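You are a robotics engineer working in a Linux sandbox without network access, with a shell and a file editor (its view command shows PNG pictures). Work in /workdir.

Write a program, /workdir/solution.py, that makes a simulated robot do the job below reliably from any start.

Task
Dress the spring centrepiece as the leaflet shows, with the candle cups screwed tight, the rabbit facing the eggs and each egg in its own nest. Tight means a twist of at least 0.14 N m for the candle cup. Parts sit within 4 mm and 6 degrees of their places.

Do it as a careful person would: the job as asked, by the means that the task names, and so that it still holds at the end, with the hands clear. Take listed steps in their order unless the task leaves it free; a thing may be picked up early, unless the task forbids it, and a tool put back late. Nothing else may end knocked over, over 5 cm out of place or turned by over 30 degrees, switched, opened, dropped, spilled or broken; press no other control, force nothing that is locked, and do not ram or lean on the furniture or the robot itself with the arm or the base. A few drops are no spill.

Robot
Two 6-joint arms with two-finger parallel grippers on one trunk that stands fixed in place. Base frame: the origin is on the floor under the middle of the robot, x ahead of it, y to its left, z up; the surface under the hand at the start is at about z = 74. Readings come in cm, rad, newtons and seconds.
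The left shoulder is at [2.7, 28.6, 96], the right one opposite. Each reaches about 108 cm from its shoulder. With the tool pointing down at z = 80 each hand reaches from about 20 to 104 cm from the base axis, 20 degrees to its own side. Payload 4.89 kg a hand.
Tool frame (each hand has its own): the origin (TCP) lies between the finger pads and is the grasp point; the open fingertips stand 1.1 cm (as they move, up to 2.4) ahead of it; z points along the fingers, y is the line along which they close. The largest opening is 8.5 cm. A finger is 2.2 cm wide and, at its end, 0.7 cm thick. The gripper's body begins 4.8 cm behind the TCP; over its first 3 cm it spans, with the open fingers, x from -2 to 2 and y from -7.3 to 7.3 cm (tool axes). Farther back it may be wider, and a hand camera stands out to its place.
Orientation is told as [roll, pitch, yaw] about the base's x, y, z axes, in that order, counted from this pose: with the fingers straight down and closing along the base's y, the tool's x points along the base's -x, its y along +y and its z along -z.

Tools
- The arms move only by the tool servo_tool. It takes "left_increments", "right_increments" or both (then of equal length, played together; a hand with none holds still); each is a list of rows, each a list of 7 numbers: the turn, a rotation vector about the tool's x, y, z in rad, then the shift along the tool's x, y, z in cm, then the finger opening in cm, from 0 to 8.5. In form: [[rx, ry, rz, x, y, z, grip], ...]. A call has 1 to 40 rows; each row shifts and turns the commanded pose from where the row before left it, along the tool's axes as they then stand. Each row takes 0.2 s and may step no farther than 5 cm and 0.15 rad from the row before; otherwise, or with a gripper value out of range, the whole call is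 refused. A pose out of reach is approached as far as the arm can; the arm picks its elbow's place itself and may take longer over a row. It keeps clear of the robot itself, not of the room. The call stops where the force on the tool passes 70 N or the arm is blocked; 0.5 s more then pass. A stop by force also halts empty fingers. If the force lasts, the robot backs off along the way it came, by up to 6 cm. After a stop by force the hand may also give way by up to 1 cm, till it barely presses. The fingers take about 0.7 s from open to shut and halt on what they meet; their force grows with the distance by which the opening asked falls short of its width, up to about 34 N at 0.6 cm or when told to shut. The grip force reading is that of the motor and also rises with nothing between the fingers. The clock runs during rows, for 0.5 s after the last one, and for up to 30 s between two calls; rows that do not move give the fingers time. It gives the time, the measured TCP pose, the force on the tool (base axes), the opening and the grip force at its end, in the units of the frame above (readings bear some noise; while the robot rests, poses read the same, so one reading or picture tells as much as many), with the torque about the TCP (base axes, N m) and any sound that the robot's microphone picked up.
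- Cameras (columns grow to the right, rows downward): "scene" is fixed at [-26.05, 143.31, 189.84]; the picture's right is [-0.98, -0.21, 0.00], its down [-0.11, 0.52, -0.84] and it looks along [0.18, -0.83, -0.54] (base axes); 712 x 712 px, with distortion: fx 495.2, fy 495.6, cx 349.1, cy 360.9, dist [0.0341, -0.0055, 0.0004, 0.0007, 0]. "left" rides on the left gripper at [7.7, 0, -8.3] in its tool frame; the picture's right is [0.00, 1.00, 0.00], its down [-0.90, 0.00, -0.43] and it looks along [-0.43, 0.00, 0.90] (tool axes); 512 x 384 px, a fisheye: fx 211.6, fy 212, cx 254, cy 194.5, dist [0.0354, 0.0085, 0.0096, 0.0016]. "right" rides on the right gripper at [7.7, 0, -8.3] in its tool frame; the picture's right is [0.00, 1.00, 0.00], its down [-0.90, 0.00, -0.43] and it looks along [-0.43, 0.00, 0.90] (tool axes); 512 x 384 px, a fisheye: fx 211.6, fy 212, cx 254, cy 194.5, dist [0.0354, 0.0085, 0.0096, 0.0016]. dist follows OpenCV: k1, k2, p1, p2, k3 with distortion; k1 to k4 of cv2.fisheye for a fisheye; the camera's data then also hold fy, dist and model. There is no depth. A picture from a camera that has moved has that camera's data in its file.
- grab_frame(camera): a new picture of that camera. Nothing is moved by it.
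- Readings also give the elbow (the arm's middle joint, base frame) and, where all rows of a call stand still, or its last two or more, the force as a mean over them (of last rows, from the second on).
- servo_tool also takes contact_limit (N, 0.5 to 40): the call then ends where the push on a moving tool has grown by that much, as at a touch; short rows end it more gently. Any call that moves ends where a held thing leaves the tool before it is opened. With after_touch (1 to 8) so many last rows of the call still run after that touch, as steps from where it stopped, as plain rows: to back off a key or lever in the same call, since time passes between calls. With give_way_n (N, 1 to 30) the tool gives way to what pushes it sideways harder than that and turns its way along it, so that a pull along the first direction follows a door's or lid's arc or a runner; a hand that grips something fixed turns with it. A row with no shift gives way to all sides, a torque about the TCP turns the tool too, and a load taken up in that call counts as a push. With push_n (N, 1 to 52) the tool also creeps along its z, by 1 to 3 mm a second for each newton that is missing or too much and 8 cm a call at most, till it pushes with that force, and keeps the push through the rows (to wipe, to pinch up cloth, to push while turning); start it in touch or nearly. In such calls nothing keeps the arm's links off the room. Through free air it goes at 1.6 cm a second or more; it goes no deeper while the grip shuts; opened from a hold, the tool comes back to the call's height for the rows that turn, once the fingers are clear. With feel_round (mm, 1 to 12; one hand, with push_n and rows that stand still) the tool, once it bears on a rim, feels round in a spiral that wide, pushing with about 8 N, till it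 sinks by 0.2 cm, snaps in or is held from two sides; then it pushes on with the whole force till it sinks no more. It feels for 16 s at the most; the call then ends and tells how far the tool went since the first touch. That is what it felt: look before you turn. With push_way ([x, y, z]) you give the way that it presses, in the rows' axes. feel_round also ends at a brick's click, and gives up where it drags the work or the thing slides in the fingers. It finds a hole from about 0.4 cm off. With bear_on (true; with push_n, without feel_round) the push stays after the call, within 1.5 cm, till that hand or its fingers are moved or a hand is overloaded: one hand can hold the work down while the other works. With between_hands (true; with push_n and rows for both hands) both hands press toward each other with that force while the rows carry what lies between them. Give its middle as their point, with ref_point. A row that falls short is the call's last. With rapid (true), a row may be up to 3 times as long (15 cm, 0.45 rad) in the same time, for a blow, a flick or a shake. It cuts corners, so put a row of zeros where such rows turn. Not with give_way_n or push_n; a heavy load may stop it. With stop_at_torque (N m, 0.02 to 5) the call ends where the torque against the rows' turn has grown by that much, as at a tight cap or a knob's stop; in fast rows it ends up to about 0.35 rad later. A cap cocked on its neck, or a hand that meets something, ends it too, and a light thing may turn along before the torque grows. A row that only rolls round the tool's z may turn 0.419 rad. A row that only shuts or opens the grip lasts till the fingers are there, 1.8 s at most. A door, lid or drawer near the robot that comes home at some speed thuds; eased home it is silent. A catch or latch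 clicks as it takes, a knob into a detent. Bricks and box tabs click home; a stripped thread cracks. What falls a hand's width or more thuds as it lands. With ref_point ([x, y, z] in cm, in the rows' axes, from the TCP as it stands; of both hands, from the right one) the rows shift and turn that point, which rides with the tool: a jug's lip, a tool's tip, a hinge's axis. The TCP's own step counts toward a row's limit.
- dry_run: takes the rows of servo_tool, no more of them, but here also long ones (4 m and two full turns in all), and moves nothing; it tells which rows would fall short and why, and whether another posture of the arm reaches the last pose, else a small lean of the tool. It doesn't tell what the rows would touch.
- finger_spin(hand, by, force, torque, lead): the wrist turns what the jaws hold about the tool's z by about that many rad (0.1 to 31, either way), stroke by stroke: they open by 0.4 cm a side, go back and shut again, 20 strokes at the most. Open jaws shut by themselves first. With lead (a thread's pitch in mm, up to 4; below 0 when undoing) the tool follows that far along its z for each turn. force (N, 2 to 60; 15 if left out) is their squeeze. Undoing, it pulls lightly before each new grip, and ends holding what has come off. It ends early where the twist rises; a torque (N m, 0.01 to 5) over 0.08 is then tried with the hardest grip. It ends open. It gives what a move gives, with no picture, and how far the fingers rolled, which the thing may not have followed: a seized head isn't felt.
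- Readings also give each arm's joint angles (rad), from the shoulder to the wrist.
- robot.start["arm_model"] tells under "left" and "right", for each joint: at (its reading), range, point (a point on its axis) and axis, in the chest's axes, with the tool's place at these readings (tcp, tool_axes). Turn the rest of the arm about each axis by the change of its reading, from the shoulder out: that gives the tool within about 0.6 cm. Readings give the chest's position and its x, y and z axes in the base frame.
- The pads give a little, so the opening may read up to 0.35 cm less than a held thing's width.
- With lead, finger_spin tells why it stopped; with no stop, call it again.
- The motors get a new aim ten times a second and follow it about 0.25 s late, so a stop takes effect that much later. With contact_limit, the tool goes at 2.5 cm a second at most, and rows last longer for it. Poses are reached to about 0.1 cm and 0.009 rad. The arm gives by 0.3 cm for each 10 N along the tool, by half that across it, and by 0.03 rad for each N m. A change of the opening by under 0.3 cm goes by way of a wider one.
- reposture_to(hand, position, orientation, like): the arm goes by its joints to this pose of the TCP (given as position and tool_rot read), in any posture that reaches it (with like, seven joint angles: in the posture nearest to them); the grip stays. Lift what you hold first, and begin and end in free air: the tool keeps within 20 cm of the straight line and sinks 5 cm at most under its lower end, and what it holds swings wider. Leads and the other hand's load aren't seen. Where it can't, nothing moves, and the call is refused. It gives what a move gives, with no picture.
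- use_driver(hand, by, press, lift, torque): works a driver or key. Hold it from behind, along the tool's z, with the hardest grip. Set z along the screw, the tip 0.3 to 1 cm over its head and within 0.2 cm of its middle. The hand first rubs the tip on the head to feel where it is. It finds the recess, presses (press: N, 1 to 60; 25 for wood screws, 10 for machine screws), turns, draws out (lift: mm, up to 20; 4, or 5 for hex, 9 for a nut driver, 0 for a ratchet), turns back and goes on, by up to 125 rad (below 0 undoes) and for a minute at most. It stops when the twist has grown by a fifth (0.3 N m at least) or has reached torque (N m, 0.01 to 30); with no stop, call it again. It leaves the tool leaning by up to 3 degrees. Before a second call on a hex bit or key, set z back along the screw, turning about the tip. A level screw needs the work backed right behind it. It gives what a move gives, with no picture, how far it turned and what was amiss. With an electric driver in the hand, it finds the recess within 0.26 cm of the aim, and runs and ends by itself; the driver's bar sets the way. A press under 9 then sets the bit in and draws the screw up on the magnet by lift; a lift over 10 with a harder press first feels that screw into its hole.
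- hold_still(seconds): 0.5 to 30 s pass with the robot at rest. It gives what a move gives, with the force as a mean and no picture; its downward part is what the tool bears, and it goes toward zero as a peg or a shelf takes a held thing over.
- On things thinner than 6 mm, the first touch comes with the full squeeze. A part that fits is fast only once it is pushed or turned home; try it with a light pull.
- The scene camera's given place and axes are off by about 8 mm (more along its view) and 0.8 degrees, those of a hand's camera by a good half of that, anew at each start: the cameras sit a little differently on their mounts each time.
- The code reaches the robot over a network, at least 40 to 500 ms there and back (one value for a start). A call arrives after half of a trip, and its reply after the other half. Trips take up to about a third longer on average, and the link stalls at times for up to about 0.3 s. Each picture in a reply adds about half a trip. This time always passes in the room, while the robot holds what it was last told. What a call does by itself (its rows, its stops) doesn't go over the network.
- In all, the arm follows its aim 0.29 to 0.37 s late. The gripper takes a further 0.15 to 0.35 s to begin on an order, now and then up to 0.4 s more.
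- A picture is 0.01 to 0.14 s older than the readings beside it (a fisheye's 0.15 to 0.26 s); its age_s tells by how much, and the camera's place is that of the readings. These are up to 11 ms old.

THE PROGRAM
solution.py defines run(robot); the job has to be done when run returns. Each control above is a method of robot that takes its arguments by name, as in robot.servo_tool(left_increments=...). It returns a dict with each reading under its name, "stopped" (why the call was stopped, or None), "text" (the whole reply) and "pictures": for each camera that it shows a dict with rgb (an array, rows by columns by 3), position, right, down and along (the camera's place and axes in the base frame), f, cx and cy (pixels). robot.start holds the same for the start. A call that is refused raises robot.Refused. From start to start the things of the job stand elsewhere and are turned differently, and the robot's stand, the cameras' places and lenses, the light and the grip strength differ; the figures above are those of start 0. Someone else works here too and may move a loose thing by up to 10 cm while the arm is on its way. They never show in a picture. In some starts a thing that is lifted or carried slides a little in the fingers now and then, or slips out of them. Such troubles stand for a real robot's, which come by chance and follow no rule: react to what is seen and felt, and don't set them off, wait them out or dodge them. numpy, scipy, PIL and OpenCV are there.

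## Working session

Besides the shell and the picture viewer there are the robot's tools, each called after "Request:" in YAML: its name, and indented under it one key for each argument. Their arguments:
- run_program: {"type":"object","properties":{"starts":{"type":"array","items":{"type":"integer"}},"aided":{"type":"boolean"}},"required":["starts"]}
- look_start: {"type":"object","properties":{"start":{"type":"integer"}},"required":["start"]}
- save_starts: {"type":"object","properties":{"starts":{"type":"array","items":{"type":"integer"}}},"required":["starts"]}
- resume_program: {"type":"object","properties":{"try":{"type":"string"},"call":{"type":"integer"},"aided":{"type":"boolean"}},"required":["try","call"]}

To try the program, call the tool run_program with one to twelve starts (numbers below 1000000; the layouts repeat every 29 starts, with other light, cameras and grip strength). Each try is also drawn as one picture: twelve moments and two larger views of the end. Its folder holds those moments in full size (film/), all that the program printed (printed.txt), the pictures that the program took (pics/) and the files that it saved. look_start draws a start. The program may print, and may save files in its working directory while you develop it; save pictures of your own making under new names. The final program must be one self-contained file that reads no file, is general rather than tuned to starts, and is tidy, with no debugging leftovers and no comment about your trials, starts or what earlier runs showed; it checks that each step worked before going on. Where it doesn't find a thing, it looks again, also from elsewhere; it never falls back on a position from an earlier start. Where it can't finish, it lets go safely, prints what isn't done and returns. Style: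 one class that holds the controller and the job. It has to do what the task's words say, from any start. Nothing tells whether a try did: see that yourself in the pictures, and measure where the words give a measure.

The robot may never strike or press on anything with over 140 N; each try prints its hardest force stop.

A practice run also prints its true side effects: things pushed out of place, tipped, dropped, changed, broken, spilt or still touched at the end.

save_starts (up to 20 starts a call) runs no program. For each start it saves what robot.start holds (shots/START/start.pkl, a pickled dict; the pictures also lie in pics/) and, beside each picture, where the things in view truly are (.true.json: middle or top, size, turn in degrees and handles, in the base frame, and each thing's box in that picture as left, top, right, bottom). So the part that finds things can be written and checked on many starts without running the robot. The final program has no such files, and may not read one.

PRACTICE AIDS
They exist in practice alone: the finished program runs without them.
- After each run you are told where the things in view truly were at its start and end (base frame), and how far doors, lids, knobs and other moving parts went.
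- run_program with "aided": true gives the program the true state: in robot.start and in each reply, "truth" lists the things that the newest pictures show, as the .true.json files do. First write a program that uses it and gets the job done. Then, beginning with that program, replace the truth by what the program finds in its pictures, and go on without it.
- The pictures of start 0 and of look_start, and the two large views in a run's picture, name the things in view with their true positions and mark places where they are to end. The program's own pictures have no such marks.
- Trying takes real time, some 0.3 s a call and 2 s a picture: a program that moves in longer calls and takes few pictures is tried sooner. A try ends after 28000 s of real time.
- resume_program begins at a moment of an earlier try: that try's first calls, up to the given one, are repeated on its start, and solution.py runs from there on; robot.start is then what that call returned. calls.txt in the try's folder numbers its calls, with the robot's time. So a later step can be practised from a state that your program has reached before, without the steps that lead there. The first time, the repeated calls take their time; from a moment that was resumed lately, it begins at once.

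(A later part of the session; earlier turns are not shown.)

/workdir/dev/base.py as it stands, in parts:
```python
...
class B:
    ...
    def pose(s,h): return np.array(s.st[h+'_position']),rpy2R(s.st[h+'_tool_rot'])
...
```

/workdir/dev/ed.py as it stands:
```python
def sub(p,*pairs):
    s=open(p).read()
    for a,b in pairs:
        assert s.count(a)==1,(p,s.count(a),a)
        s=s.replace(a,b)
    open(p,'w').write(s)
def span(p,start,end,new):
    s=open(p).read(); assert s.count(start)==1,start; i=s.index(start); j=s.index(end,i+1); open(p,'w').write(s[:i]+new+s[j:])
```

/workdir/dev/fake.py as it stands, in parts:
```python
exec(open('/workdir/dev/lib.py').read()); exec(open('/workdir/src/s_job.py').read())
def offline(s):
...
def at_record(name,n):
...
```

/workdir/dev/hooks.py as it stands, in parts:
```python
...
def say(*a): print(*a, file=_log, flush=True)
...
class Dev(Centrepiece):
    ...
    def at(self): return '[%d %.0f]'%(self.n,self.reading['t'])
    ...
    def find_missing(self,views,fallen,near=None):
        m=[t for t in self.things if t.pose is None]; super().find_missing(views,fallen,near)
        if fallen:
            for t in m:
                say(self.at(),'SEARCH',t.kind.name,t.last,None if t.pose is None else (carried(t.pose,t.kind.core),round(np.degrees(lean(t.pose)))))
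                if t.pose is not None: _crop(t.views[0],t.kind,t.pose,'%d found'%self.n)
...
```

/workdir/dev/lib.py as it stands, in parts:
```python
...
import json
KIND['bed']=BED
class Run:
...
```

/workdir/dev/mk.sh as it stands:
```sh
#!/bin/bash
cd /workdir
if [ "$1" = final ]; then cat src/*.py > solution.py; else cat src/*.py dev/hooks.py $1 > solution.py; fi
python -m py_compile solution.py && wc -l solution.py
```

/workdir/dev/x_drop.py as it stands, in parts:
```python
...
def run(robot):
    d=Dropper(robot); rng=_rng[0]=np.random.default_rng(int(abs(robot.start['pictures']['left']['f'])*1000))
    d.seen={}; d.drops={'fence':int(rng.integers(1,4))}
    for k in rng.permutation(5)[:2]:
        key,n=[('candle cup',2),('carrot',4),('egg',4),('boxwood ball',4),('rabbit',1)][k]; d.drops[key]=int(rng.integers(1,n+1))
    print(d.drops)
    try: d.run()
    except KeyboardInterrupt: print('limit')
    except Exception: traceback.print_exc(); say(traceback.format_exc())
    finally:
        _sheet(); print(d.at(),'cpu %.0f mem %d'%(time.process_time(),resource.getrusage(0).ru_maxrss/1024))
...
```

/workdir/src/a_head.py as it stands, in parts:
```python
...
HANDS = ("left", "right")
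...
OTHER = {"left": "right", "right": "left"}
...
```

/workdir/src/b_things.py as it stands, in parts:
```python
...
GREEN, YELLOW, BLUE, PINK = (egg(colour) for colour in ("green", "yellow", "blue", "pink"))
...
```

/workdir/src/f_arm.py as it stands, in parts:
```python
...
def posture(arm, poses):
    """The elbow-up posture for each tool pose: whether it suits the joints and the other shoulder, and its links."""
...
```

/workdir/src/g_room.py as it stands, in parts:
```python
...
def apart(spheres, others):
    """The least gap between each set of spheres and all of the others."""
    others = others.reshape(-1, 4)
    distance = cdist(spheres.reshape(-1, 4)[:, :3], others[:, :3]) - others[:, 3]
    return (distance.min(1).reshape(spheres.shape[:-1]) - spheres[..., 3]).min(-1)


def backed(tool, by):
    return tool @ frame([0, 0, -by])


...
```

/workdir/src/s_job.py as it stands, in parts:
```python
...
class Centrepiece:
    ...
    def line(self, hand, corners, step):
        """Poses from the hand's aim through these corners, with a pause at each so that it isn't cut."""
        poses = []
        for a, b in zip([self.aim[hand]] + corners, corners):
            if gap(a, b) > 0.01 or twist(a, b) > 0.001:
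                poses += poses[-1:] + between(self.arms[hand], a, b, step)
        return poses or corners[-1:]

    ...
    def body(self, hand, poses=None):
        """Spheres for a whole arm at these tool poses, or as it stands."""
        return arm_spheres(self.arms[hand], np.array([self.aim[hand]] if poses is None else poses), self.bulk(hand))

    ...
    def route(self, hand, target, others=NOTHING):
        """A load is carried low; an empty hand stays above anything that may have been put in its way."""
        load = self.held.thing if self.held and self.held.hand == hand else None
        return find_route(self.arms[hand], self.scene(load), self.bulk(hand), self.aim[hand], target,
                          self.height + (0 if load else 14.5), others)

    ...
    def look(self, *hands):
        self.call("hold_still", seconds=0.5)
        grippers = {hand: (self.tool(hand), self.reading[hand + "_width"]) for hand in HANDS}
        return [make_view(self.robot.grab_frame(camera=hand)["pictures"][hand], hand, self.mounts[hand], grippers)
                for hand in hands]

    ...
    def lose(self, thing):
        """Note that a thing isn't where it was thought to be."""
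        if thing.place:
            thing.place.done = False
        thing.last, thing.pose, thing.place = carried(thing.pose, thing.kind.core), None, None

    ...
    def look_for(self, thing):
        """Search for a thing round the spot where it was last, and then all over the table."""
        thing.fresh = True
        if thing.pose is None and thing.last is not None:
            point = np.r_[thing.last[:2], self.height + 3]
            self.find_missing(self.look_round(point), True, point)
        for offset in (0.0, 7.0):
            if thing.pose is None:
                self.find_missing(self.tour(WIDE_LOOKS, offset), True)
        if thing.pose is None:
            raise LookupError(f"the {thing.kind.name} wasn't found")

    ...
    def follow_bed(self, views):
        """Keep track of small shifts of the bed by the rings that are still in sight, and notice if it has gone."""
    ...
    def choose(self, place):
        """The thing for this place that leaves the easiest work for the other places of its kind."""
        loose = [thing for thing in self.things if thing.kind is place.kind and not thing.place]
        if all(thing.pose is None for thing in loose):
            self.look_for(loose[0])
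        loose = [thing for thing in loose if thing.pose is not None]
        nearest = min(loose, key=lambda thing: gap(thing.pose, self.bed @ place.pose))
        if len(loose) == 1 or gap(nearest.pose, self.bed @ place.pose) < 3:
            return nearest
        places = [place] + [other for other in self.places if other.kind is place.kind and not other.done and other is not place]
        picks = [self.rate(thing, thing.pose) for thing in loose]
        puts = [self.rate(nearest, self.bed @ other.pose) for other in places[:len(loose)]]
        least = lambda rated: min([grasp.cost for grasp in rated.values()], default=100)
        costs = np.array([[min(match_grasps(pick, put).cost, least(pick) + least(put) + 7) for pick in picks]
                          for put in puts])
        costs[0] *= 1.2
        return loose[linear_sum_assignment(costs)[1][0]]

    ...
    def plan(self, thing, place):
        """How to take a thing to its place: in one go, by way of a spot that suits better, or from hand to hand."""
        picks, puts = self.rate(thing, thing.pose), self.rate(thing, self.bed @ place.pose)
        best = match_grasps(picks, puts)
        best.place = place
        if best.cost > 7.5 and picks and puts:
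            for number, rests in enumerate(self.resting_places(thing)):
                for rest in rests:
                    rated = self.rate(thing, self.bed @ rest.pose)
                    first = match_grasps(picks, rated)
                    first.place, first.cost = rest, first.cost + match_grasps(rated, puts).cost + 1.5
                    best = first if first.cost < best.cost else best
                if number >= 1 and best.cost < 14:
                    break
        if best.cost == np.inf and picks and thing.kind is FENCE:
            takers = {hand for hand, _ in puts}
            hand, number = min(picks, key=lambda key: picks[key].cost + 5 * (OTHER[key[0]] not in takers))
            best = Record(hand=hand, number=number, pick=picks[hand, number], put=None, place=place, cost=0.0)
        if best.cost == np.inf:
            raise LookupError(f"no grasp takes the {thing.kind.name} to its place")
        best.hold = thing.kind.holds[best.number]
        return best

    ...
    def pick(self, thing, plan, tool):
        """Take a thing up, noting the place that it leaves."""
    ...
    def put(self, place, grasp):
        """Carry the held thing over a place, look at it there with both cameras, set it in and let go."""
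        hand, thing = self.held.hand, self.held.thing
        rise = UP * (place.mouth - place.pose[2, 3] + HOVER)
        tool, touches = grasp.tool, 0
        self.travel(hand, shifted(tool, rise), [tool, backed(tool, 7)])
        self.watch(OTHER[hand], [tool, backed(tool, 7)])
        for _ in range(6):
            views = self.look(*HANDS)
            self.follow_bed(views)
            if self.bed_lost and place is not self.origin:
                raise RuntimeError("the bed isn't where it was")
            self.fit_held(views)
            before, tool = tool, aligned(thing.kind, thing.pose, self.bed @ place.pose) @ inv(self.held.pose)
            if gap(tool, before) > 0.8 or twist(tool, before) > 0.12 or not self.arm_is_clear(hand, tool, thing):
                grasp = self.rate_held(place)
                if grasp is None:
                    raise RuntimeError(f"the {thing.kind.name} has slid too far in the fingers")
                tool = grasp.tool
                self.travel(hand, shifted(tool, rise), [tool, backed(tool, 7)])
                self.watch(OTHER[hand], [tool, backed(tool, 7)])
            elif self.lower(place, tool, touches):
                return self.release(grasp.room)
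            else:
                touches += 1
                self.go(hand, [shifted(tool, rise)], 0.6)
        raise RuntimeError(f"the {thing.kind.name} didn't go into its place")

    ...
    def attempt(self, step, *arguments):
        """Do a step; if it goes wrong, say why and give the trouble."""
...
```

```bash
cd /workdir && python - <<'E'
exec(open('dev/ed.py').read())
sub('src/s_job.py',("""        if all(thing.pose is None for thing in loose):
            self.look_for(loose[0])
        loose = [thing for thing in loose if thing.pose is not None]
""","""        for thing in loose:
            if thing.pose is None and thing.last is not None:
                self.attempt(self.look_for, thing)
        if all(thing.pose is None for thing in loose):
            self.look_for(loose[0])
        loose = [thing for thing in loose if thing.pose is not None]
"""),
("""            point = np.r_[thing.last[:2], self.height + 3]
""","""            point, thing.last = np.r_[thing.last[:2], self.height + 3], None
"""),
("""        if best.cost == np.inf:
            raise LookupError""","""        if best.cost == np.inf:
            self.lose(thing)
            raise LookupError"""),
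("""        views = self.look(*HANDS)
        if plan.place is not place:""","""        views = self.look(*HANDS)
        self.follow_bed(views)
        if plan.place is not place:"""))
sub('dev/x_drop.py',("int(abs(robot.start['pictures']['left']['f'])*1000)","int(robot.start['pictures']['left']['rgb'].sum())"),
("""d.drops={'fence':int(rng.integers(1,4))}
    for k in rng.permutation(5)[:2]:
        key,n=[('candle cup',2),('carrot',4),('egg',4),('boxwood ball',4),('rabbit',1)][k]""","""d.drops={}
    for k in rng.permutation(5)[:3]:
        key,n=[('candle cup',2),('candle',2),('egg',4),('boxwood ball',4),('rabbit',1)][k]"""))
sub('dev/hooks.py',("say(self.at(),'SEARCH',t.kind.name,t.last,","say(self.at(),'SEARCH',t.kind.name,near,"))
E
grep -n "BED\b" src/*.py | head; cat > /tmp/v.py <<'E'
exec(open('/workdir/dev/fake.py').read())
name='020_start24'; c=at_record(name,777); t=[t for t in c.things if t.kind is PINK][0]
R=Run(name); print([(r['n'],{h:T[:3,3] for h,(T,w) in r['grippers'].items()}) for r in R.rec if 775<r['n']<785])
print(t.pose[:3,3]); p=c.plan(t,c.places[17]); print(p.hand,p.cost,p.pick.tool)
h=p.hand; cs=c.route(h,backed(p.pick.tool,7)); L=c.line(h,cs,3.5); st=posture(c.arms[h],np.array(L)); print(st.fine,st.roll,st.span); print(apart(c.body(h,L),c.body(OTHER[h])))
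print(np.array(L)[:,:3,3])
E
python /tmp/v.py; sed -n 776,783p runs/020_start24/calls.txt
```

```text
src/b_things.py:127:BED = make_kind("bed", [block([-10.05, 10.05], [-18.05, 18.05], [0, BED_TOP])], ["carrot", "moss"], [0, 0, 2], turns=1)
[(776, {'left': array([44.15,  7.38, 78.99]), 'right': array([52.11, -1.85, 91.43])}), (777, {'left': array([44.15,  7.38, 78.99]), 'right': array([52.11, -1.85, 91.43])}), (783, {'left': array([48.99,  4.45, 84.58]), 'right': array([ 52.12, -14.  ,  95.29])})]
[51.01  3.45 74.06]
right 1.260138747185591 [[-0.87 -0.5   0.   51.  ]
 [-0.5   0.87  0.    3.43]
 [-0.01  0.   -1.   77.81]
 [ 0.    0.    0.    1.  ]]
[ True  True  True  True  True  True  True  True  True  True  True  True  True  True  True  True] [ 1.29  1.18  1.07  0.95  0.84  0.73  0.62  0.5   0.39  0.28  0.17  0.06 -0.05 -0.05 -0.05 -0.05] [51.83 52.04 52.26 52.5  52.74 52.98 53.24 53.5  53.78 54.05 54.34 54.63 54.94 54.94 54.41 53.94]
[10.2   9.59  8.99  8.39  7.79  7.19  6.58  5.98  5.39  4.79  4.19  3.6   3.01  3.01  3.27  3.71]
[[52.02 -1.45 91.2 ]
 [51.93 -1.04 90.97]
 [51.85 -0.64 90.75]
 [51.76 -0.23 90.52]
 [51.67  0.17 90.29]
 [51.58  0.57 90.06]
 [51.5   0.98 89.84]
 [51.41  1.38 89.61]
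 [51.32  1.79 89.38]
 [51.23  2.19 89.15]
 [51.15  2.59 88.92]
 [51.06  3.   88.7 ]
 [50.97  3.4  88.47]
 [50.97  3.4  88.47]
 [50.97  3.4  86.64]
 [50.97  3.4  84.81]]
776 2119.6 s servo_tool
777 2121.8 s servo_tool
778 2123.2 s hold_still
779 2123.7 s grab_frame
780 2124.4 s grab_frame
781 2128.1 s servo_tool
782 2129.3 s servo_tool
783 2131.3 s hold_still
```

```bash
cd /workdir && sed -i '/^BED = make_kind/d' src/b_things.py && sed -i "s/^KIND\['bed'\]=BED//" dev/lib.py && dev/mk.sh dev/x_drop.py && timeout 500 python dev/t_meet.py | awk '{print $NF,$(NF-1),$(NF-2),$(NF-3)}' | tr '\n' ';'; python -m pyflakes solution.py 2>/dev/null | head
```

```text
1784 solution.py
2.7s 1.9 True True;2.8s 2.0 True True;3.2s 2.0 True True;2.8s 1.4 True True;3.0s 2.0 True True;2.5s 1.4 True True;3.0s 1.4 True True;2.5s 1.4 True True;2.0s 1.4 True True;2.7s 1.9 True True;2.4s 1.2 True True;2.5s 1.4 True True;2.5s 1.9 True True;2.1s 1.2 True True;
```

Request:
run_program:
  starts: [27,28,53,33,39,40,30,37]

```text
start 27: the program ran to its end; ended at 2614 s after 1104 calls; force stops 0; side effects: cp egg yellow on the floor; picture: runs/021_start27/film.png
truly, at the start (base frame, cm): moss bed middle [71.4, -1.3, 76.0], turned -87.0 degrees; picket fence middle [68.2, 29.3, 78.7], turned -103.0 degrees; picket fence middle [73.6, 28.1, 78.7], turned -103.0 degrees; picket fence middle [78.9, 26.8, 78.7], turned -103.0 degrees; wooden carrot middle [64.0, -24.4, 78.5], turned -90.0 degrees; boxwood ball middle [94.8, -36.6, 75.8], turned 82.0 degrees; wooden carrot middle [69.2, -24.4, 78.5], turned -90.0 degrees; boxwood ball middle [54.6, -36.4, 75.8], turned 104.0 degrees; wooden carrot middle [74.4, -24.4, 78.5], turned -90.0 degrees; boxwood ball middle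 [68.1, -46.9, 75.8], turned -100.0 degrees; wooden carrot middle [79.6, -24.5, 78.5], turned -90.0 degrees; boxwood ball middle [49.8, -27.5, 75.8], turned -126.0 degrees; wooden egg middle [53.8, -16.3, 76.4], turned 161.0 degrees; wooden egg middle [55.1, -10.0, 76.4], turned -178.0 degrees; wooden egg middle [52.3, -4.1, 76.4], turned 7.0 degrees; wooden egg middle [53.6, 3.6, 76.4], turned 53.0 degrees
truly, at the end (base frame, cm): moss bed middle [71.4, -1.3, 76.0], turned -87.0 degrees; picket fence middle [79.8, -11.9, 78.9], turned 93.0 degrees; picket fence middle [79.2, -0.9, 78.9], turned 93.0 degrees; picket fence middle [78.7, 10.1, 78.9], turned 93.0 degrees; wooden carrot middle [68.8, 10.9, 78.7], turned -88.0 degrees; boxwood ball middle [65.5, -16.5, 78.8], turned -177.0 degrees; wooden carrot middle [68.2, 4.9, 78.7], turned -57.0 degrees; boxwood ball middle [74.3, 13.8, 78.8], turned 121.0 degrees; wooden carrot middle [68.9, -7.5, 78.8], turned 142.0 degrees; boxwood ball middle [64.1, 13.3, 78.8], turned -132.0 degrees; wooden carrot middle [70.2, -13.6, 78.8], turned -28.0 degrees; boxwood ball middle [75.5, -16.2, 78.8], turned 63.0 degrees; wooden egg middle [64.3, 7.9, 78.1], turned -121.0 degrees; wooden egg middle [64.7, 1.6, 78.1], turned 169.0 degrees; wooden egg middle [25.8, -14.0, 1.6], turned -6.0 degrees; wooden egg middle [65.3, -10.8, 78.1], turned 84.0 degrees
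{'egg': 2, 'candle': 1, 'rabbit': 1}
Trouble: the fingers missed the candle cup.
Trouble: the rabbit slipped out of the fingers.
Trouble: the fingers missed the rabbit.
Trouble: the fingers missed the rabbit.
Trouble: the fingers missed the rabbit.
Trouble: the fingers missed the rabbit.
Trouble: the fingers missed the rabbit.
Trouble: the fingers missed the rabbit.
Trouble: the fingers missed the rabbit.
Trouble: the fingers missed the rabbit.
Trouble: the fingers missed the rabbit.
Trouble: the carrot has slid too far in the fingers.
Trouble: the yellow egg slipped out of the fingers.
Trouble: the yellow egg wasn't found.
Trouble: the yellow egg wasn't found.
Trouble: the yellow egg wasn't found.
Trouble: the short candle slipped out of the fingers.
Trouble: no grasp takes the rabbit to its place.
Trouble: no grasp takes the rabbit to its place.
Trouble: the yellow egg wasn't found.
Trouble: the yellow egg wasn't found.
Trouble: no grasp takes the rabbit to its place.
Trouble: no grasp takes the rabbit to its place.
Trouble: the yellow egg wasn't found.
Trouble: the yellow egg wasn't found.
Not done: rabbit, yellow egg.
[1101 2614] cpu 995 mem 381

start 28: the program ran to its end; ended at 1814 s after 676 calls; force stops 0; side effects: none; picture: runs/021_start28/film.png
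truly, at the start (base frame, cm): moss bed middle [72.2, -10.6, 76.0], turned -93.0 degrees; picket fence middle [66.7, 17.2, 78.7], turned -92.0 degrees; picket fence middle [72.2, 17.0, 78.7], turned -92.0 degrees; picket fence middle [77.7, 16.9, 78.7], turned -92.0 degrees; wooden carrot middle [60.4, -39.6, 78.5], turned -70.0 degrees; boxwood ball middle [74.9, -44.9, 76.3], turned -41.0 degrees; wooden carrot middle [65.3, -37.9, 78.5], turned -70.0 degrees; boxwood ball middle [90.3, -34.9, 75.8], turned -179.0 degrees; wooden carrot middle [70.2, -36.1, 78.5], turned -70.0 degrees; boxwood ball middle [79.4, -39.4, 76.9], turned -2.0 degrees; wooden carrot middle [75.1, -34.4, 78.5], turned -70.0 degrees; boxwood ball middle [48.6, -34.0, 75.8], turned 91.0 degrees; wooden egg middle [49.9, -39.5, 76.4], turned 3.0 degrees; wooden egg middle [49.9, -50.6, 76.4], turned -132.0 degrees; wooden egg middle [55.2, -24.7, 76.4], turned 79.0 degrees; wooden egg middle [55.4, -18.5, 76.4], turned -47.0 degrees
truly, at the end (base frame, cm): moss bed middle [72.2, -10.6, 76.0], turned -93.0 degrees; picket fence middle [79.5, -21.9, 78.9], turned -93.0 degrees; picket fence middle [80.0, -11.0, 78.9], turned -93.0 degrees; picket fence middle [80.6, 0.1, 78.9], turned -93.0 degrees; wooden carrot middle [70.8, 1.7, 78.7], turned -58.0 degrees; boxwood ball middle [64.8, -25.1, 78.8], turned -169.0 degrees; wooden carrot middle [69.7, -4.2, 78.7], turned -58.0 degrees; boxwood ball middle [74.9, -25.6, 78.8], turned 134.0 degrees; wooden carrot middle [69.0, -16.6, 78.7], turned -73.0 degrees; boxwood ball middle [66.3, 4.6, 78.8], turned 134.0 degrees; wooden carrot middle [69.7, -22.6, 78.7], turned -59.0 degrees; boxwood ball middle [76.4, 4.2, 78.8], turned 109.0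 degrees; wooden egg middle [66.2, -0.7, 78.1], turned 74.0 degrees; wooden egg middle [65.7, -7.2, 78.1], turned -77.0 degrees; wooden egg middle [65.3, -13.3, 78.1], turned 75.0 degrees; wooden egg middle [65.1, -19.5, 78.1], turned 10.0 degrees
{'boxwood ball': 1, 'rabbit': 1, 'egg': 4}
Trouble: the rabbit slipped out of the fingers.
Trouble: the rabbit slipped out of the fingers.
Trouble: the boxwood ball slipped out of the fingers.
Trouble: the pink egg slipped out of the fingers.
Trouble: the right hand can't make way.
The centrepiece is dressed.
[673 1814] cpu 381 mem 620

start 53: the program ran to its end; ended at 1761 s after 685 calls; force stops 0; side effects: none; picture: runs/021_start53/film.png
truly, at the start (base frame, cm): moss bed middle [68.6, -16.0, 76.0], turned -94.0 degrees; picket fence middle [67.0, 12.4, 78.7], turned -81.0 degrees; picket fence middle [72.4, 13.3, 78.7], turned -81.0 degrees; picket fence middle [77.8, 14.1, 78.7], turned -81.0 degrees; wooden carrot middle [59.9, -40.3, 78.5], turned -85.0 degrees; boxwood ball middle [50.5, -53.7, 75.8], turned -45.0 degrees; wooden carrot middle [65.1, -39.9, 78.5], turned -85.0 degrees; boxwood ball middle [85.9, -53.0, 75.8], turned 50.0 degrees; wooden carrot middle [70.3, -39.5, 78.5], turned -85.0 degrees; boxwood ball middle [75.5, -57.7, 75.8], turned 128.0 degrees; wooden carrot middle [75.5, -39.0, 78.5], turned -85.0 degrees; boxwood ball middle [45.0, -40.3, 75.8], turned 15.0 degrees; wooden egg middle [64.2, -64.3, 76.4], turned 107.0 degrees; wooden egg middle [53.0, -31.9, 76.4], turned 84.0 degrees; wooden egg middle [53.6, -45.7, 76.4], turned 146.0 degrees; wooden egg middle [47.6, -25.1, 76.4], turned -90.0 degrees
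truly, at the end (base frame, cm): moss bed middle [68.5, -15.9, 76.0], turned -94.0 degrees; picket fence middle [75.5, -27.4, 78.9], turned -94.0 degrees; picket fence middle [76.4, -16.4, 78.9], turned -94.0 degrees; picket fence middle [77.1, -5.5, 78.9], turned -95.0 degrees; wooden carrot middle [67.4, -3.6, 78.7], turned -75.0 degrees; boxwood ball middle [71.0, -31.2, 78.8], turned 55.0 degrees; wooden carrot middle [66.2, -9.5, 78.7], turned -79.0 degrees; boxwood ball middle [60.8, -30.3, 78.8], turned 132.0 degrees; wooden carrot middle [65.5, -22.0, 78.8], turned -72.0 degrees; boxwood ball middle [63.1, -0.6, 78.8], turned 69.0 degrees; wooden carrot middle [65.5, -27.9, 78.7], turned -60.0 degrees; boxwood ball middle [73.0, -1.2, 78.8], turned 126.0 degrees; wooden egg middle [62.8, -6.0, 78.1], turned -139.0 degrees; wooden egg middle [62.3, -12.3, 78.1], turned 100.0 degrees; wooden egg middle [66.6, -12.6, 78.4], turned -120.0 degrees; wooden egg middle [61.3, -24.7, 78.1], turned -37.0 degrees
{'egg': 2, 'rabbit': 1, 'candle cup': 1}
Trouble: the candle cup slipped out of the fingers.
Trouble: the rabbit slipped out of the fingers.
Trouble: the yellow egg slipped out of the fingers.
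Trouble: no grasp takes the yellow egg to its place.
Trouble: no grasp takes the yellow egg to its place.
Trouble: the fingers missed the blue egg.
Trouble: no grasp takes the yellow egg to its place.
Trouble: no grasp takes the yellow egg to its place.
Trouble: no grasp takes the yellow egg to its place.
Trouble: no grasp takes the yellow egg to its place.
Not done: yellow egg.
[682 1761] cpu 360 mem 438

start 33: the program ran to its end; ended at 2567 s after 823 calls; force stops 0; side effects: none; picture: runs/021_start33/film.png
truly, at the start (base frame, cm): moss bed middle [64.2, -16.4, 76.0], turned -88.0 degrees; picket fence middle [50.9, 11.6, 78.7], turned -94.0 degrees; picket fence middle [56.4, 11.2, 78.7], turned -94.0 degrees; picket fence middle [61.9, 10.8, 78.7], turned -94.0 degrees; wooden carrot middle [54.5, -41.0, 78.5], turned -90.0 degrees; boxwood ball middle [44.8, -55.0, 75.8], turned -146.0 degrees; wooden carrot middle [59.7, -41.0, 78.5], turned -90.0 degrees; boxwood ball middle [79.9, -51.0, 75.8], turned 102.0 degrees; wooden carrot middle [64.9, -41.0, 78.5], turned -90.0 degrees; boxwood ball middle [40.5, -44.8, 75.8], turned 168.0 degrees; wooden carrot middle [70.1, -41.0, 78.5], turned -90.0 degrees; boxwood ball middle [64.3, -57.8, 75.8], turned 18.0 degrees; wooden egg middle [46.2, -18.7, 76.4], turned 38.0 degrees; wooden egg middle [47.8, -43.5, 76.4], turned 49.0 degrees; wooden egg middle [53.1, -55.8, 76.4], turned -161.0 degrees; wooden egg middle [46.9, -32.9, 76.4], turned -45.0 degrees
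truly, at the end (base frame, cm): moss bed middle [64.2, -16.4, 76.0], turned -88.0 degrees; picket fence middle [71.7, -5.2, 78.9], turned -88.0 degrees; picket fence middle [72.5, -27.1, 78.9], turned 92.0 degrees; picket fence middle [72.1, -16.1, 78.9], turned -88.0 degrees; wooden carrot middle [61.8, -4.3, 78.7], turned -73.0 degrees; boxwood ball middle [68.2, -31.1, 78.8], turned 167.0 degrees; wooden carrot middle [61.2, -10.3, 78.7], turned -72.0 degrees; boxwood ball middle [57.1, -1.7, 78.8], turned 169.0 degrees; wooden carrot middle [61.3, -22.6, 78.8], turned -66.0 degrees; boxwood ball middle [63.2, -21.9, 80.0], turned -177.0 degrees; wooden carrot middle [62.7, -28.7, 78.7], turned -58.0 degrees; boxwood ball middle [67.1, -1.4, 78.8], turned 123.0 degrees; wooden egg middle [57.3, -7.3, 78.1], turned 115.0 degrees; wooden egg middle [57.4, -13.5, 78.1], turned 67.0 degrees; wooden egg middle [57.7, -19.8, 78.1], turned -130.0 degrees; wooden egg middle [58.0, -26.0, 78.1], turned -43.0 degrees
{'candle': 1, 'boxwood ball': 1, 'rabbit': 1}
Trouble: the rabbit slipped out of the fingers.
Trouble: the boxwood ball slipped out of the fingers.
Trouble: the left hand didn't get where it was sent (it fell short).
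Trouble: the fingers missed the boxwood ball.
Trouble: the fingers missed the boxwood ball.
Trouble: the fingers missed the boxwood ball.
Trouble: no grasp takes the boxwood ball to its place.
Trouble: the short candle slipped out of the fingers.
Trouble: no grasp takes the boxwood ball to its place.
Trouble: no grasp takes the boxwood ball to its place.
Trouble: the fingers missed the boxwood ball.
Trouble: the fingers missed the boxwood ball.
Trouble: the fingers missed the boxwood ball.
Trouble: the fingers missed the boxwood ball.
Trouble: the fingers missed the boxwood ball.
Trouble: the fingers missed the boxwood ball.
Trouble: the fingers missed the boxwood ball.
Not done: boxwood ball.
[820 2567] cpu 684 mem 450

start 39: the program ran to its end; ended at 3237 s after 1220 calls; force stops 0; side effects: none; picture: runs/021_start39/film.png
truly, at the start (base frame, cm): moss bed middle [73.9, -1.6, 76.0], turned -87.0 degrees; picket fence middle [69.5, 25.4, 78.7], turned -82.0 degrees; picket fence middle [74.9, 26.2, 78.7], turned -82.0 degrees; picket fence middle [80.3, 27.0, 78.7], turned -82.0 degrees; wooden carrot middle [64.5, -26.0, 78.5], turned -90.0 degrees; boxwood ball middle [74.0, -44.9, 75.8], turned 23.0 degrees; wooden carrot middle [69.7, -26.0, 78.5], turned -90.0 degrees; boxwood ball middle [95.5, -34.9, 75.8], turned 99.0 degrees; wooden carrot middle [74.9, -26.0, 78.5], turned -90.0 degrees; boxwood ball middle [65.8, -40.4, 75.8], turned 150.0 degrees; wooden carrot middle [80.1, -26.0, 78.5], turned -90.0 degrees; boxwood ball middle [54.5, -34.0, 75.8], turned -92.0 degrees; wooden egg middle [57.3, -47.0, 76.4], turned -3.0 degrees; wooden egg middle [58.5, -24.9, 76.4], turned -98.0 degrees; wooden egg middle [53.2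, -14.2, 76.4], turned 57.0 degrees; wooden egg middle [53.7, 8.3, 76.4], turned -179.0 degrees
truly, at the end (base frame, cm): moss bed middle [73.6, -1.6, 76.0], turned -87.0 degrees; picket fence middle [82.0, -12.3, 78.9], turned -87.0 degrees; picket fence middle [79.7, 1.2, 81.5], turned 87.0 degrees; picket fence middle [81.1, 9.7, 78.9], turned 93.0 degrees; wooden carrot middle [71.1, 10.4, 78.7], turned -87.0 degrees; boxwood ball middle [78.0, -16.3, 78.8], turned 63.0 degrees; wooden carrot middle [70.6, 4.5, 78.7], turned -87.0 degrees; boxwood ball middle [66.3, 13.0, 78.8], turned 169.0 degrees; wooden carrot middle [71.2, -8.0, 78.7], turned -88.0 degrees; boxwood ball middle [76.7, 13.5, 78.8], turned 123.0 degrees; wooden carrot middle [72.1, -13.8, 78.7], turned -72.0 degrees; boxwood ball middle [67.7, -16.9, 78.8], turned -162.0 degrees; wooden egg middle [66.7, 7.4, 78.1], turned 105.0 degrees; wooden egg middle [66.9, 1.1, 78.1], turned -71.0 degrees; wooden egg middle [67.0, -4.9, 78.1], turned 35.0 degrees; wooden egg middle [67.5, -11.2, 78.1], turned -56.0 degrees
{'egg': 1, 'candle': 1, 'candle cup': 2}
Trouble: the candle cup slipped out of the fingers.
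Trouble: the green egg slipped out of the fingers.
Trouble: the green egg doesn't sit right.
Trouble: the green egg doesn't sit right.
Trouble: the short candle slipped out of the fingers.
Trouble: the right hand didn't get where it was sent (it fell short).
Trouble: the fingers missed the short candle.
Trouble: the tall candle slipped out of the fingers.
Trouble: the fingers missed the fence.
Trouble: the left hand didn't get where it was sent (it fell short).
Trouble: the fence didn't go into its place.
Trouble: the fence didn't go into its place.
Trouble: no grasp takes the short candle to its place.
Trouble: no grasp takes the short candle to its place.
Trouble: the fence has slid too far in the fingers.
Trouble: the fence didn't go into its place.
limit
[1217 3236] cpu 1082 mem 481

start 40: the program ran to its end; ended at 1887 s after 638 calls; force stops 0; side effects: none; picture: runs/021_start40/film.png
truly, at the start (base frame, cm): moss bed middle [71.6, 2.3, 76.0], turned -88.0 degrees; picket fence middle [68.1, 32.5, 78.7], turned -89.0 degrees; picket fence middle [73.6, 32.6, 78.7], turned -89.0 degrees; picket fence middle [79.1, 32.7, 78.7], turned -89.0 degrees; wooden carrot middle [64.5, -21.0, 78.5], turned -90.0 degrees; boxwood ball middle [68.9, -33.4, 75.8], turned -90.0 degrees; wooden carrot middle [69.7, -21.0, 78.5], turned -90.0 degrees; boxwood ball middle [53.8, -23.4, 75.8], turned -47.0 degrees; wooden carrot middle [74.9, -21.0, 78.5], turned -90.0 degrees; boxwood ball middle [85.5, -34.7, 75.8], turned -110.0 degrees; wooden carrot middle [80.1, -21.0, 78.5], turned -90.0 degrees; boxwood ball middle [88.9, -20.2, 75.8], turned 130.0 degrees; wooden egg middle [56.1, 3.5, 76.4], turned 117.0 degrees; wooden egg middle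 [70.8, -40.7, 76.4], turned 45.0 degrees; wooden egg middle [53.2, -2.8, 76.4], turned -44.0 degrees; wooden egg middle [54.2, -11.8, 76.4], turned -142.0 degrees
truly, at the end (base frame, cm): moss bed middle [71.5, 2.3, 76.0], turned -89.0 degrees; picket fence middle [79.6, -8.5, 78.9], turned 91.0 degrees; picket fence middle [79.3, 2.5, 78.9], turned 91.0 degrees; picket fence middle [79.1, 13.5, 78.9], turned 91.0 degrees; wooden carrot middle [69.1, 14.4, 78.7], turned -88.0 degrees; boxwood ball middle [75.5, -12.5, 78.8], turned 63.0 degrees; wooden carrot middle [68.5, 8.6, 78.7], turned -89.0 degrees; boxwood ball middle [64.5, 17.0, 78.8], turned -13.0 degrees; wooden carrot middle [68.9, -3.7, 78.8], turned -96.0 degrees; boxwood ball middle [74.6, 17.3, 78.8], turned 121.0 degrees; wooden carrot middle [69.7, -10.0, 78.7], turned -73.0 degrees; boxwood ball middle [65.4, -12.7, 78.8], turned 91.0 degrees; wooden egg middle [64.7, 11.5, 78.1], turned 48.0 degrees; wooden egg middle [64.8, 5.2, 78.1], turned 92.0 degrees; wooden egg middle [64.9, -0.9, 78.1], turned -73.0 degrees; wooden egg middle [65.0, -7.1, 77.9], turned -120.0 degrees
{'egg': 1, 'candle cup': 1, 'boxwood ball': 4}
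Trouble: the candle cup slipped out of the fingers.
Trouble: the boxwood ball slipped out of the fingers.
Trouble: the green egg slipped out of the fingers.
Trouble: no grasp takes the green egg to its place.
Trouble: no grasp takes the green egg to its place.
Trouble: no grasp takes the green egg to its place.
Trouble: no grasp takes the green egg to its place.
Trouble: no grasp takes the green egg to its place.
Trouble: no grasp takes the green egg to its place.
Not done: green egg.
[635 1886] cpu 298 mem 515

start 30: the program ran to its end; ended at 1698 s after 630 calls; force stops 0; side effects: none; picture: runs/021_start30/film.png
truly, at the start (base frame, cm): moss bed middle [60.7, 3.9, 76.0], turned -92.0 degrees; picket fence middle [61.9, 34.1, 78.7], turned -83.0 degrees; picket fence middle [67.4, 34.8, 78.7], turned -83.0 degrees; picket fence middle [72.8, 35.4, 78.7], turned -83.0 degrees; wooden carrot middle [54.1, -19.8, 78.5], turned -100.0 degrees; boxwood ball middle [65.7, -40.6, 75.8], turned 141.0 degrees; wooden carrot middle [59.2, -20.7, 78.5], turned -100.0 degrees; boxwood ball middle [42.7, -18.9, 75.8], turned -15.0 degrees; wooden carrot middle [64.4, -21.6, 78.5], turned -100.0 degrees; boxwood ball middle [80.0, -28.0, 75.8], turned 113.0 degrees; wooden carrot middle [69.5, -22.5, 78.5], turned -100.0 degrees; boxwood ball middle [74.9, -20.3, 75.8], turned -172.0 degrees; wooden egg middle [44.6, -27.0, 76.4], turned 99.0 degrees; wooden egg middle [44.2, -1.7, 76.4], turned 167.0 degrees; wooden egg middle [50.7, -41.9, 76.4], turned -119.0 degrees; wooden egg middle [45.5, -8.2, 76.4], turned -89.0 degrees
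truly, at the end (base frame, cm): moss bed middle [60.6, 4.0, 76.0], turned -92.0 degrees; picket fence middle [68.1, -7.3, 78.9], turned -92.0 degrees; picket fence middle [68.4, 3.8, 78.9], turned -92.0 degrees; picket fence middle [68.9, 14.7, 78.9], turned -92.0 degrees; wooden carrot middle [58.9, 16.2, 78.7], turned -72.0 degrees; boxwood ball middle [64.5, 18.7, 78.8], turned 103.0 degrees; wooden carrot middle [58.0, 10.2, 78.7], turned -116.0 degrees; boxwood ball middle [53.7, -10.5, 78.8], turned -166.0 degrees; wooden carrot middle [57.6, -2.3, 78.7], turned -102.0 degrees; boxwood ball middle [63.6, -11.0, 78.8], turned 50.0 degrees; wooden carrot middle [58.2, -8.2, 78.7], turned -87.0 degrees; boxwood ball middle [54.4, 19.0, 78.8], turned 139.0 degrees; wooden egg middle [54.5, 13.6, 78.1], turned -164.0 degrees; wooden egg middle [54.1, 7.2, 78.1], turned -165.0 degrees; wooden egg middle [54.0, 1.0, 78.1], turned -92.0 degrees; wooden egg middle [53.6, -5.4, 78.1], turned -31.0 degrees
{'candle': 2, 'egg': 2, 'candle cup': 1}
Trouble: the candle cup slipped out of the fingers.
Trouble: the yellow egg slipped out of the fingers.
Trouble: the tall candle slipped out of the fingers.
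The centrepiece is dressed.
[627 1698] cpu 288 mem 528

start 37: the program ran to its end; ended at 3105 s after 1074 calls; force stops 0; side effects: cp short on the floor; picture: runs/021_start37/film.png
truly, at the start (base frame, cm): moss bed middle [64.0, -1.4, 76.0], turned -87.0 degrees; picket fence middle [58.8, 26.2, 78.7], turned -92.0 degrees; picket fence middle [64.3, 26.0, 78.7], turned -92.0 degrees; picket fence middle [69.8, 25.8, 78.7], turned -92.0 degrees; wooden carrot middle [54.5, -26.0, 78.5], turned -90.0 degrees; boxwood ball middle [82.4, -28.5, 75.8], turned -174.0 degrees; wooden carrot middle [59.7, -26.0, 78.5], turned -90.0 degrees; boxwood ball middle [57.9, -35.8, 75.8], turned 76.0 degrees; wooden carrot middle [64.9, -26.0, 78.5], turned -90.0 degrees; boxwood ball middle [79.0, -40.8, 75.8], turned 99.0 degrees; wooden carrot middle [70.1, -26.0, 78.5], turned -90.0 degrees; boxwood ball middle [62.3, -44.8, 75.8], turned 133.0 degrees; wooden egg middle [48.4, -35.9, 76.4], turned -47.0 degrees; wooden egg middle [47.6, -46.0, 76.4], turned 90.0 degrees; wooden egg middle [45.2, -20.9, 76.4], turned -120.0 degrees; wooden egg middle [45.7, 8.5, 76.4], turned -127.0 degrees
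truly, at the end (base frame, cm): moss bed middle [64.2, -1.6, 76.0], turned -86.0 degrees; picket fence middle [72.8, -12.0, 78.9], turned -86.0 degrees; picket fence middle [72.0, -1.1, 78.9], turned -86.0 degrees; picket fence middle [71.3, 9.9, 78.9], turned -86.0 degrees; wooden carrot middle [61.4, 10.5, 78.7], turned -87.0 degrees; boxwood ball middle [58.6, -16.9, 78.8], turned -163.0 degrees; wooden carrot middle [60.8, 4.7, 78.8], turned -88.0 degrees; boxwood ball middle [56.8, 12.8, 78.8], turned 17.0 degrees; wooden carrot middle [62.9, -13.9, 78.7], turned -71.0 degrees; boxwood ball middle [68.6, -16.2, 78.8], turned 134.0 degrees; wooden carrot middle [61.9, -8.0, 78.7], turned -146.0 degrees; boxwood ball middle [66.9, 13.6, 78.8], turned 124.0 degrees; wooden egg middle [57.2, 7.4, 78.1], turned -56.0 degrees; wooden egg middle [57.4, 1.0, 78.1], turned 154.0 degrees; wooden egg middle [57.7, -5.0, 78.1], turned -131.0 degrees; wooden egg middle [58.1, -11.4, 78.1], turned -168.0 degrees
{'rabbit': 1, 'egg': 2, 'candle': 1}
Trouble: the rabbit slipped out of the fingers.
Trouble: the rabbit slipped out of the fingers.
Trouble: the fingers missed the rabbit.
Trouble: the fingers missed the rabbit.
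Trouble: the fingers missed the rabbit.
Trouble: the fingers missed the rabbit.
Trouble: the fingers missed the rabbit.
Trouble: the fingers missed the rabbit.
Trouble: the fingers missed the rabbit.
Trouble: the yellow egg slipped out of the fingers.
Trouble: the short candle slipped out of the fingers.
Trouble: the fingers missed the short candle.
Trouble: the fingers missed the short candle.
Trouble: the fingers missed the short candle.
Trouble: the fingers missed the short candle.
Trouble: the fingers missed the rabbit.
Trouble: no grasp takes the rabbit to its place.
Trouble: the fingers missed the rabbit.
Trouble: the fingers missed the rabbit.
Trouble: the fingers missed the pink egg.
Trouble: the fingers missed the pink egg.
Trouble: the fingers missed the short candle.
Trouble: the fingers missed the rabbit.
Trouble: no grasp takes the rabbit to its place.
Trouble: no grasp takes the rabbit to its place.
Trouble: the fingers missed the short candle.
Not done: rabbit, short candle.
[1071 3105] cpu 1101 mem 410
```

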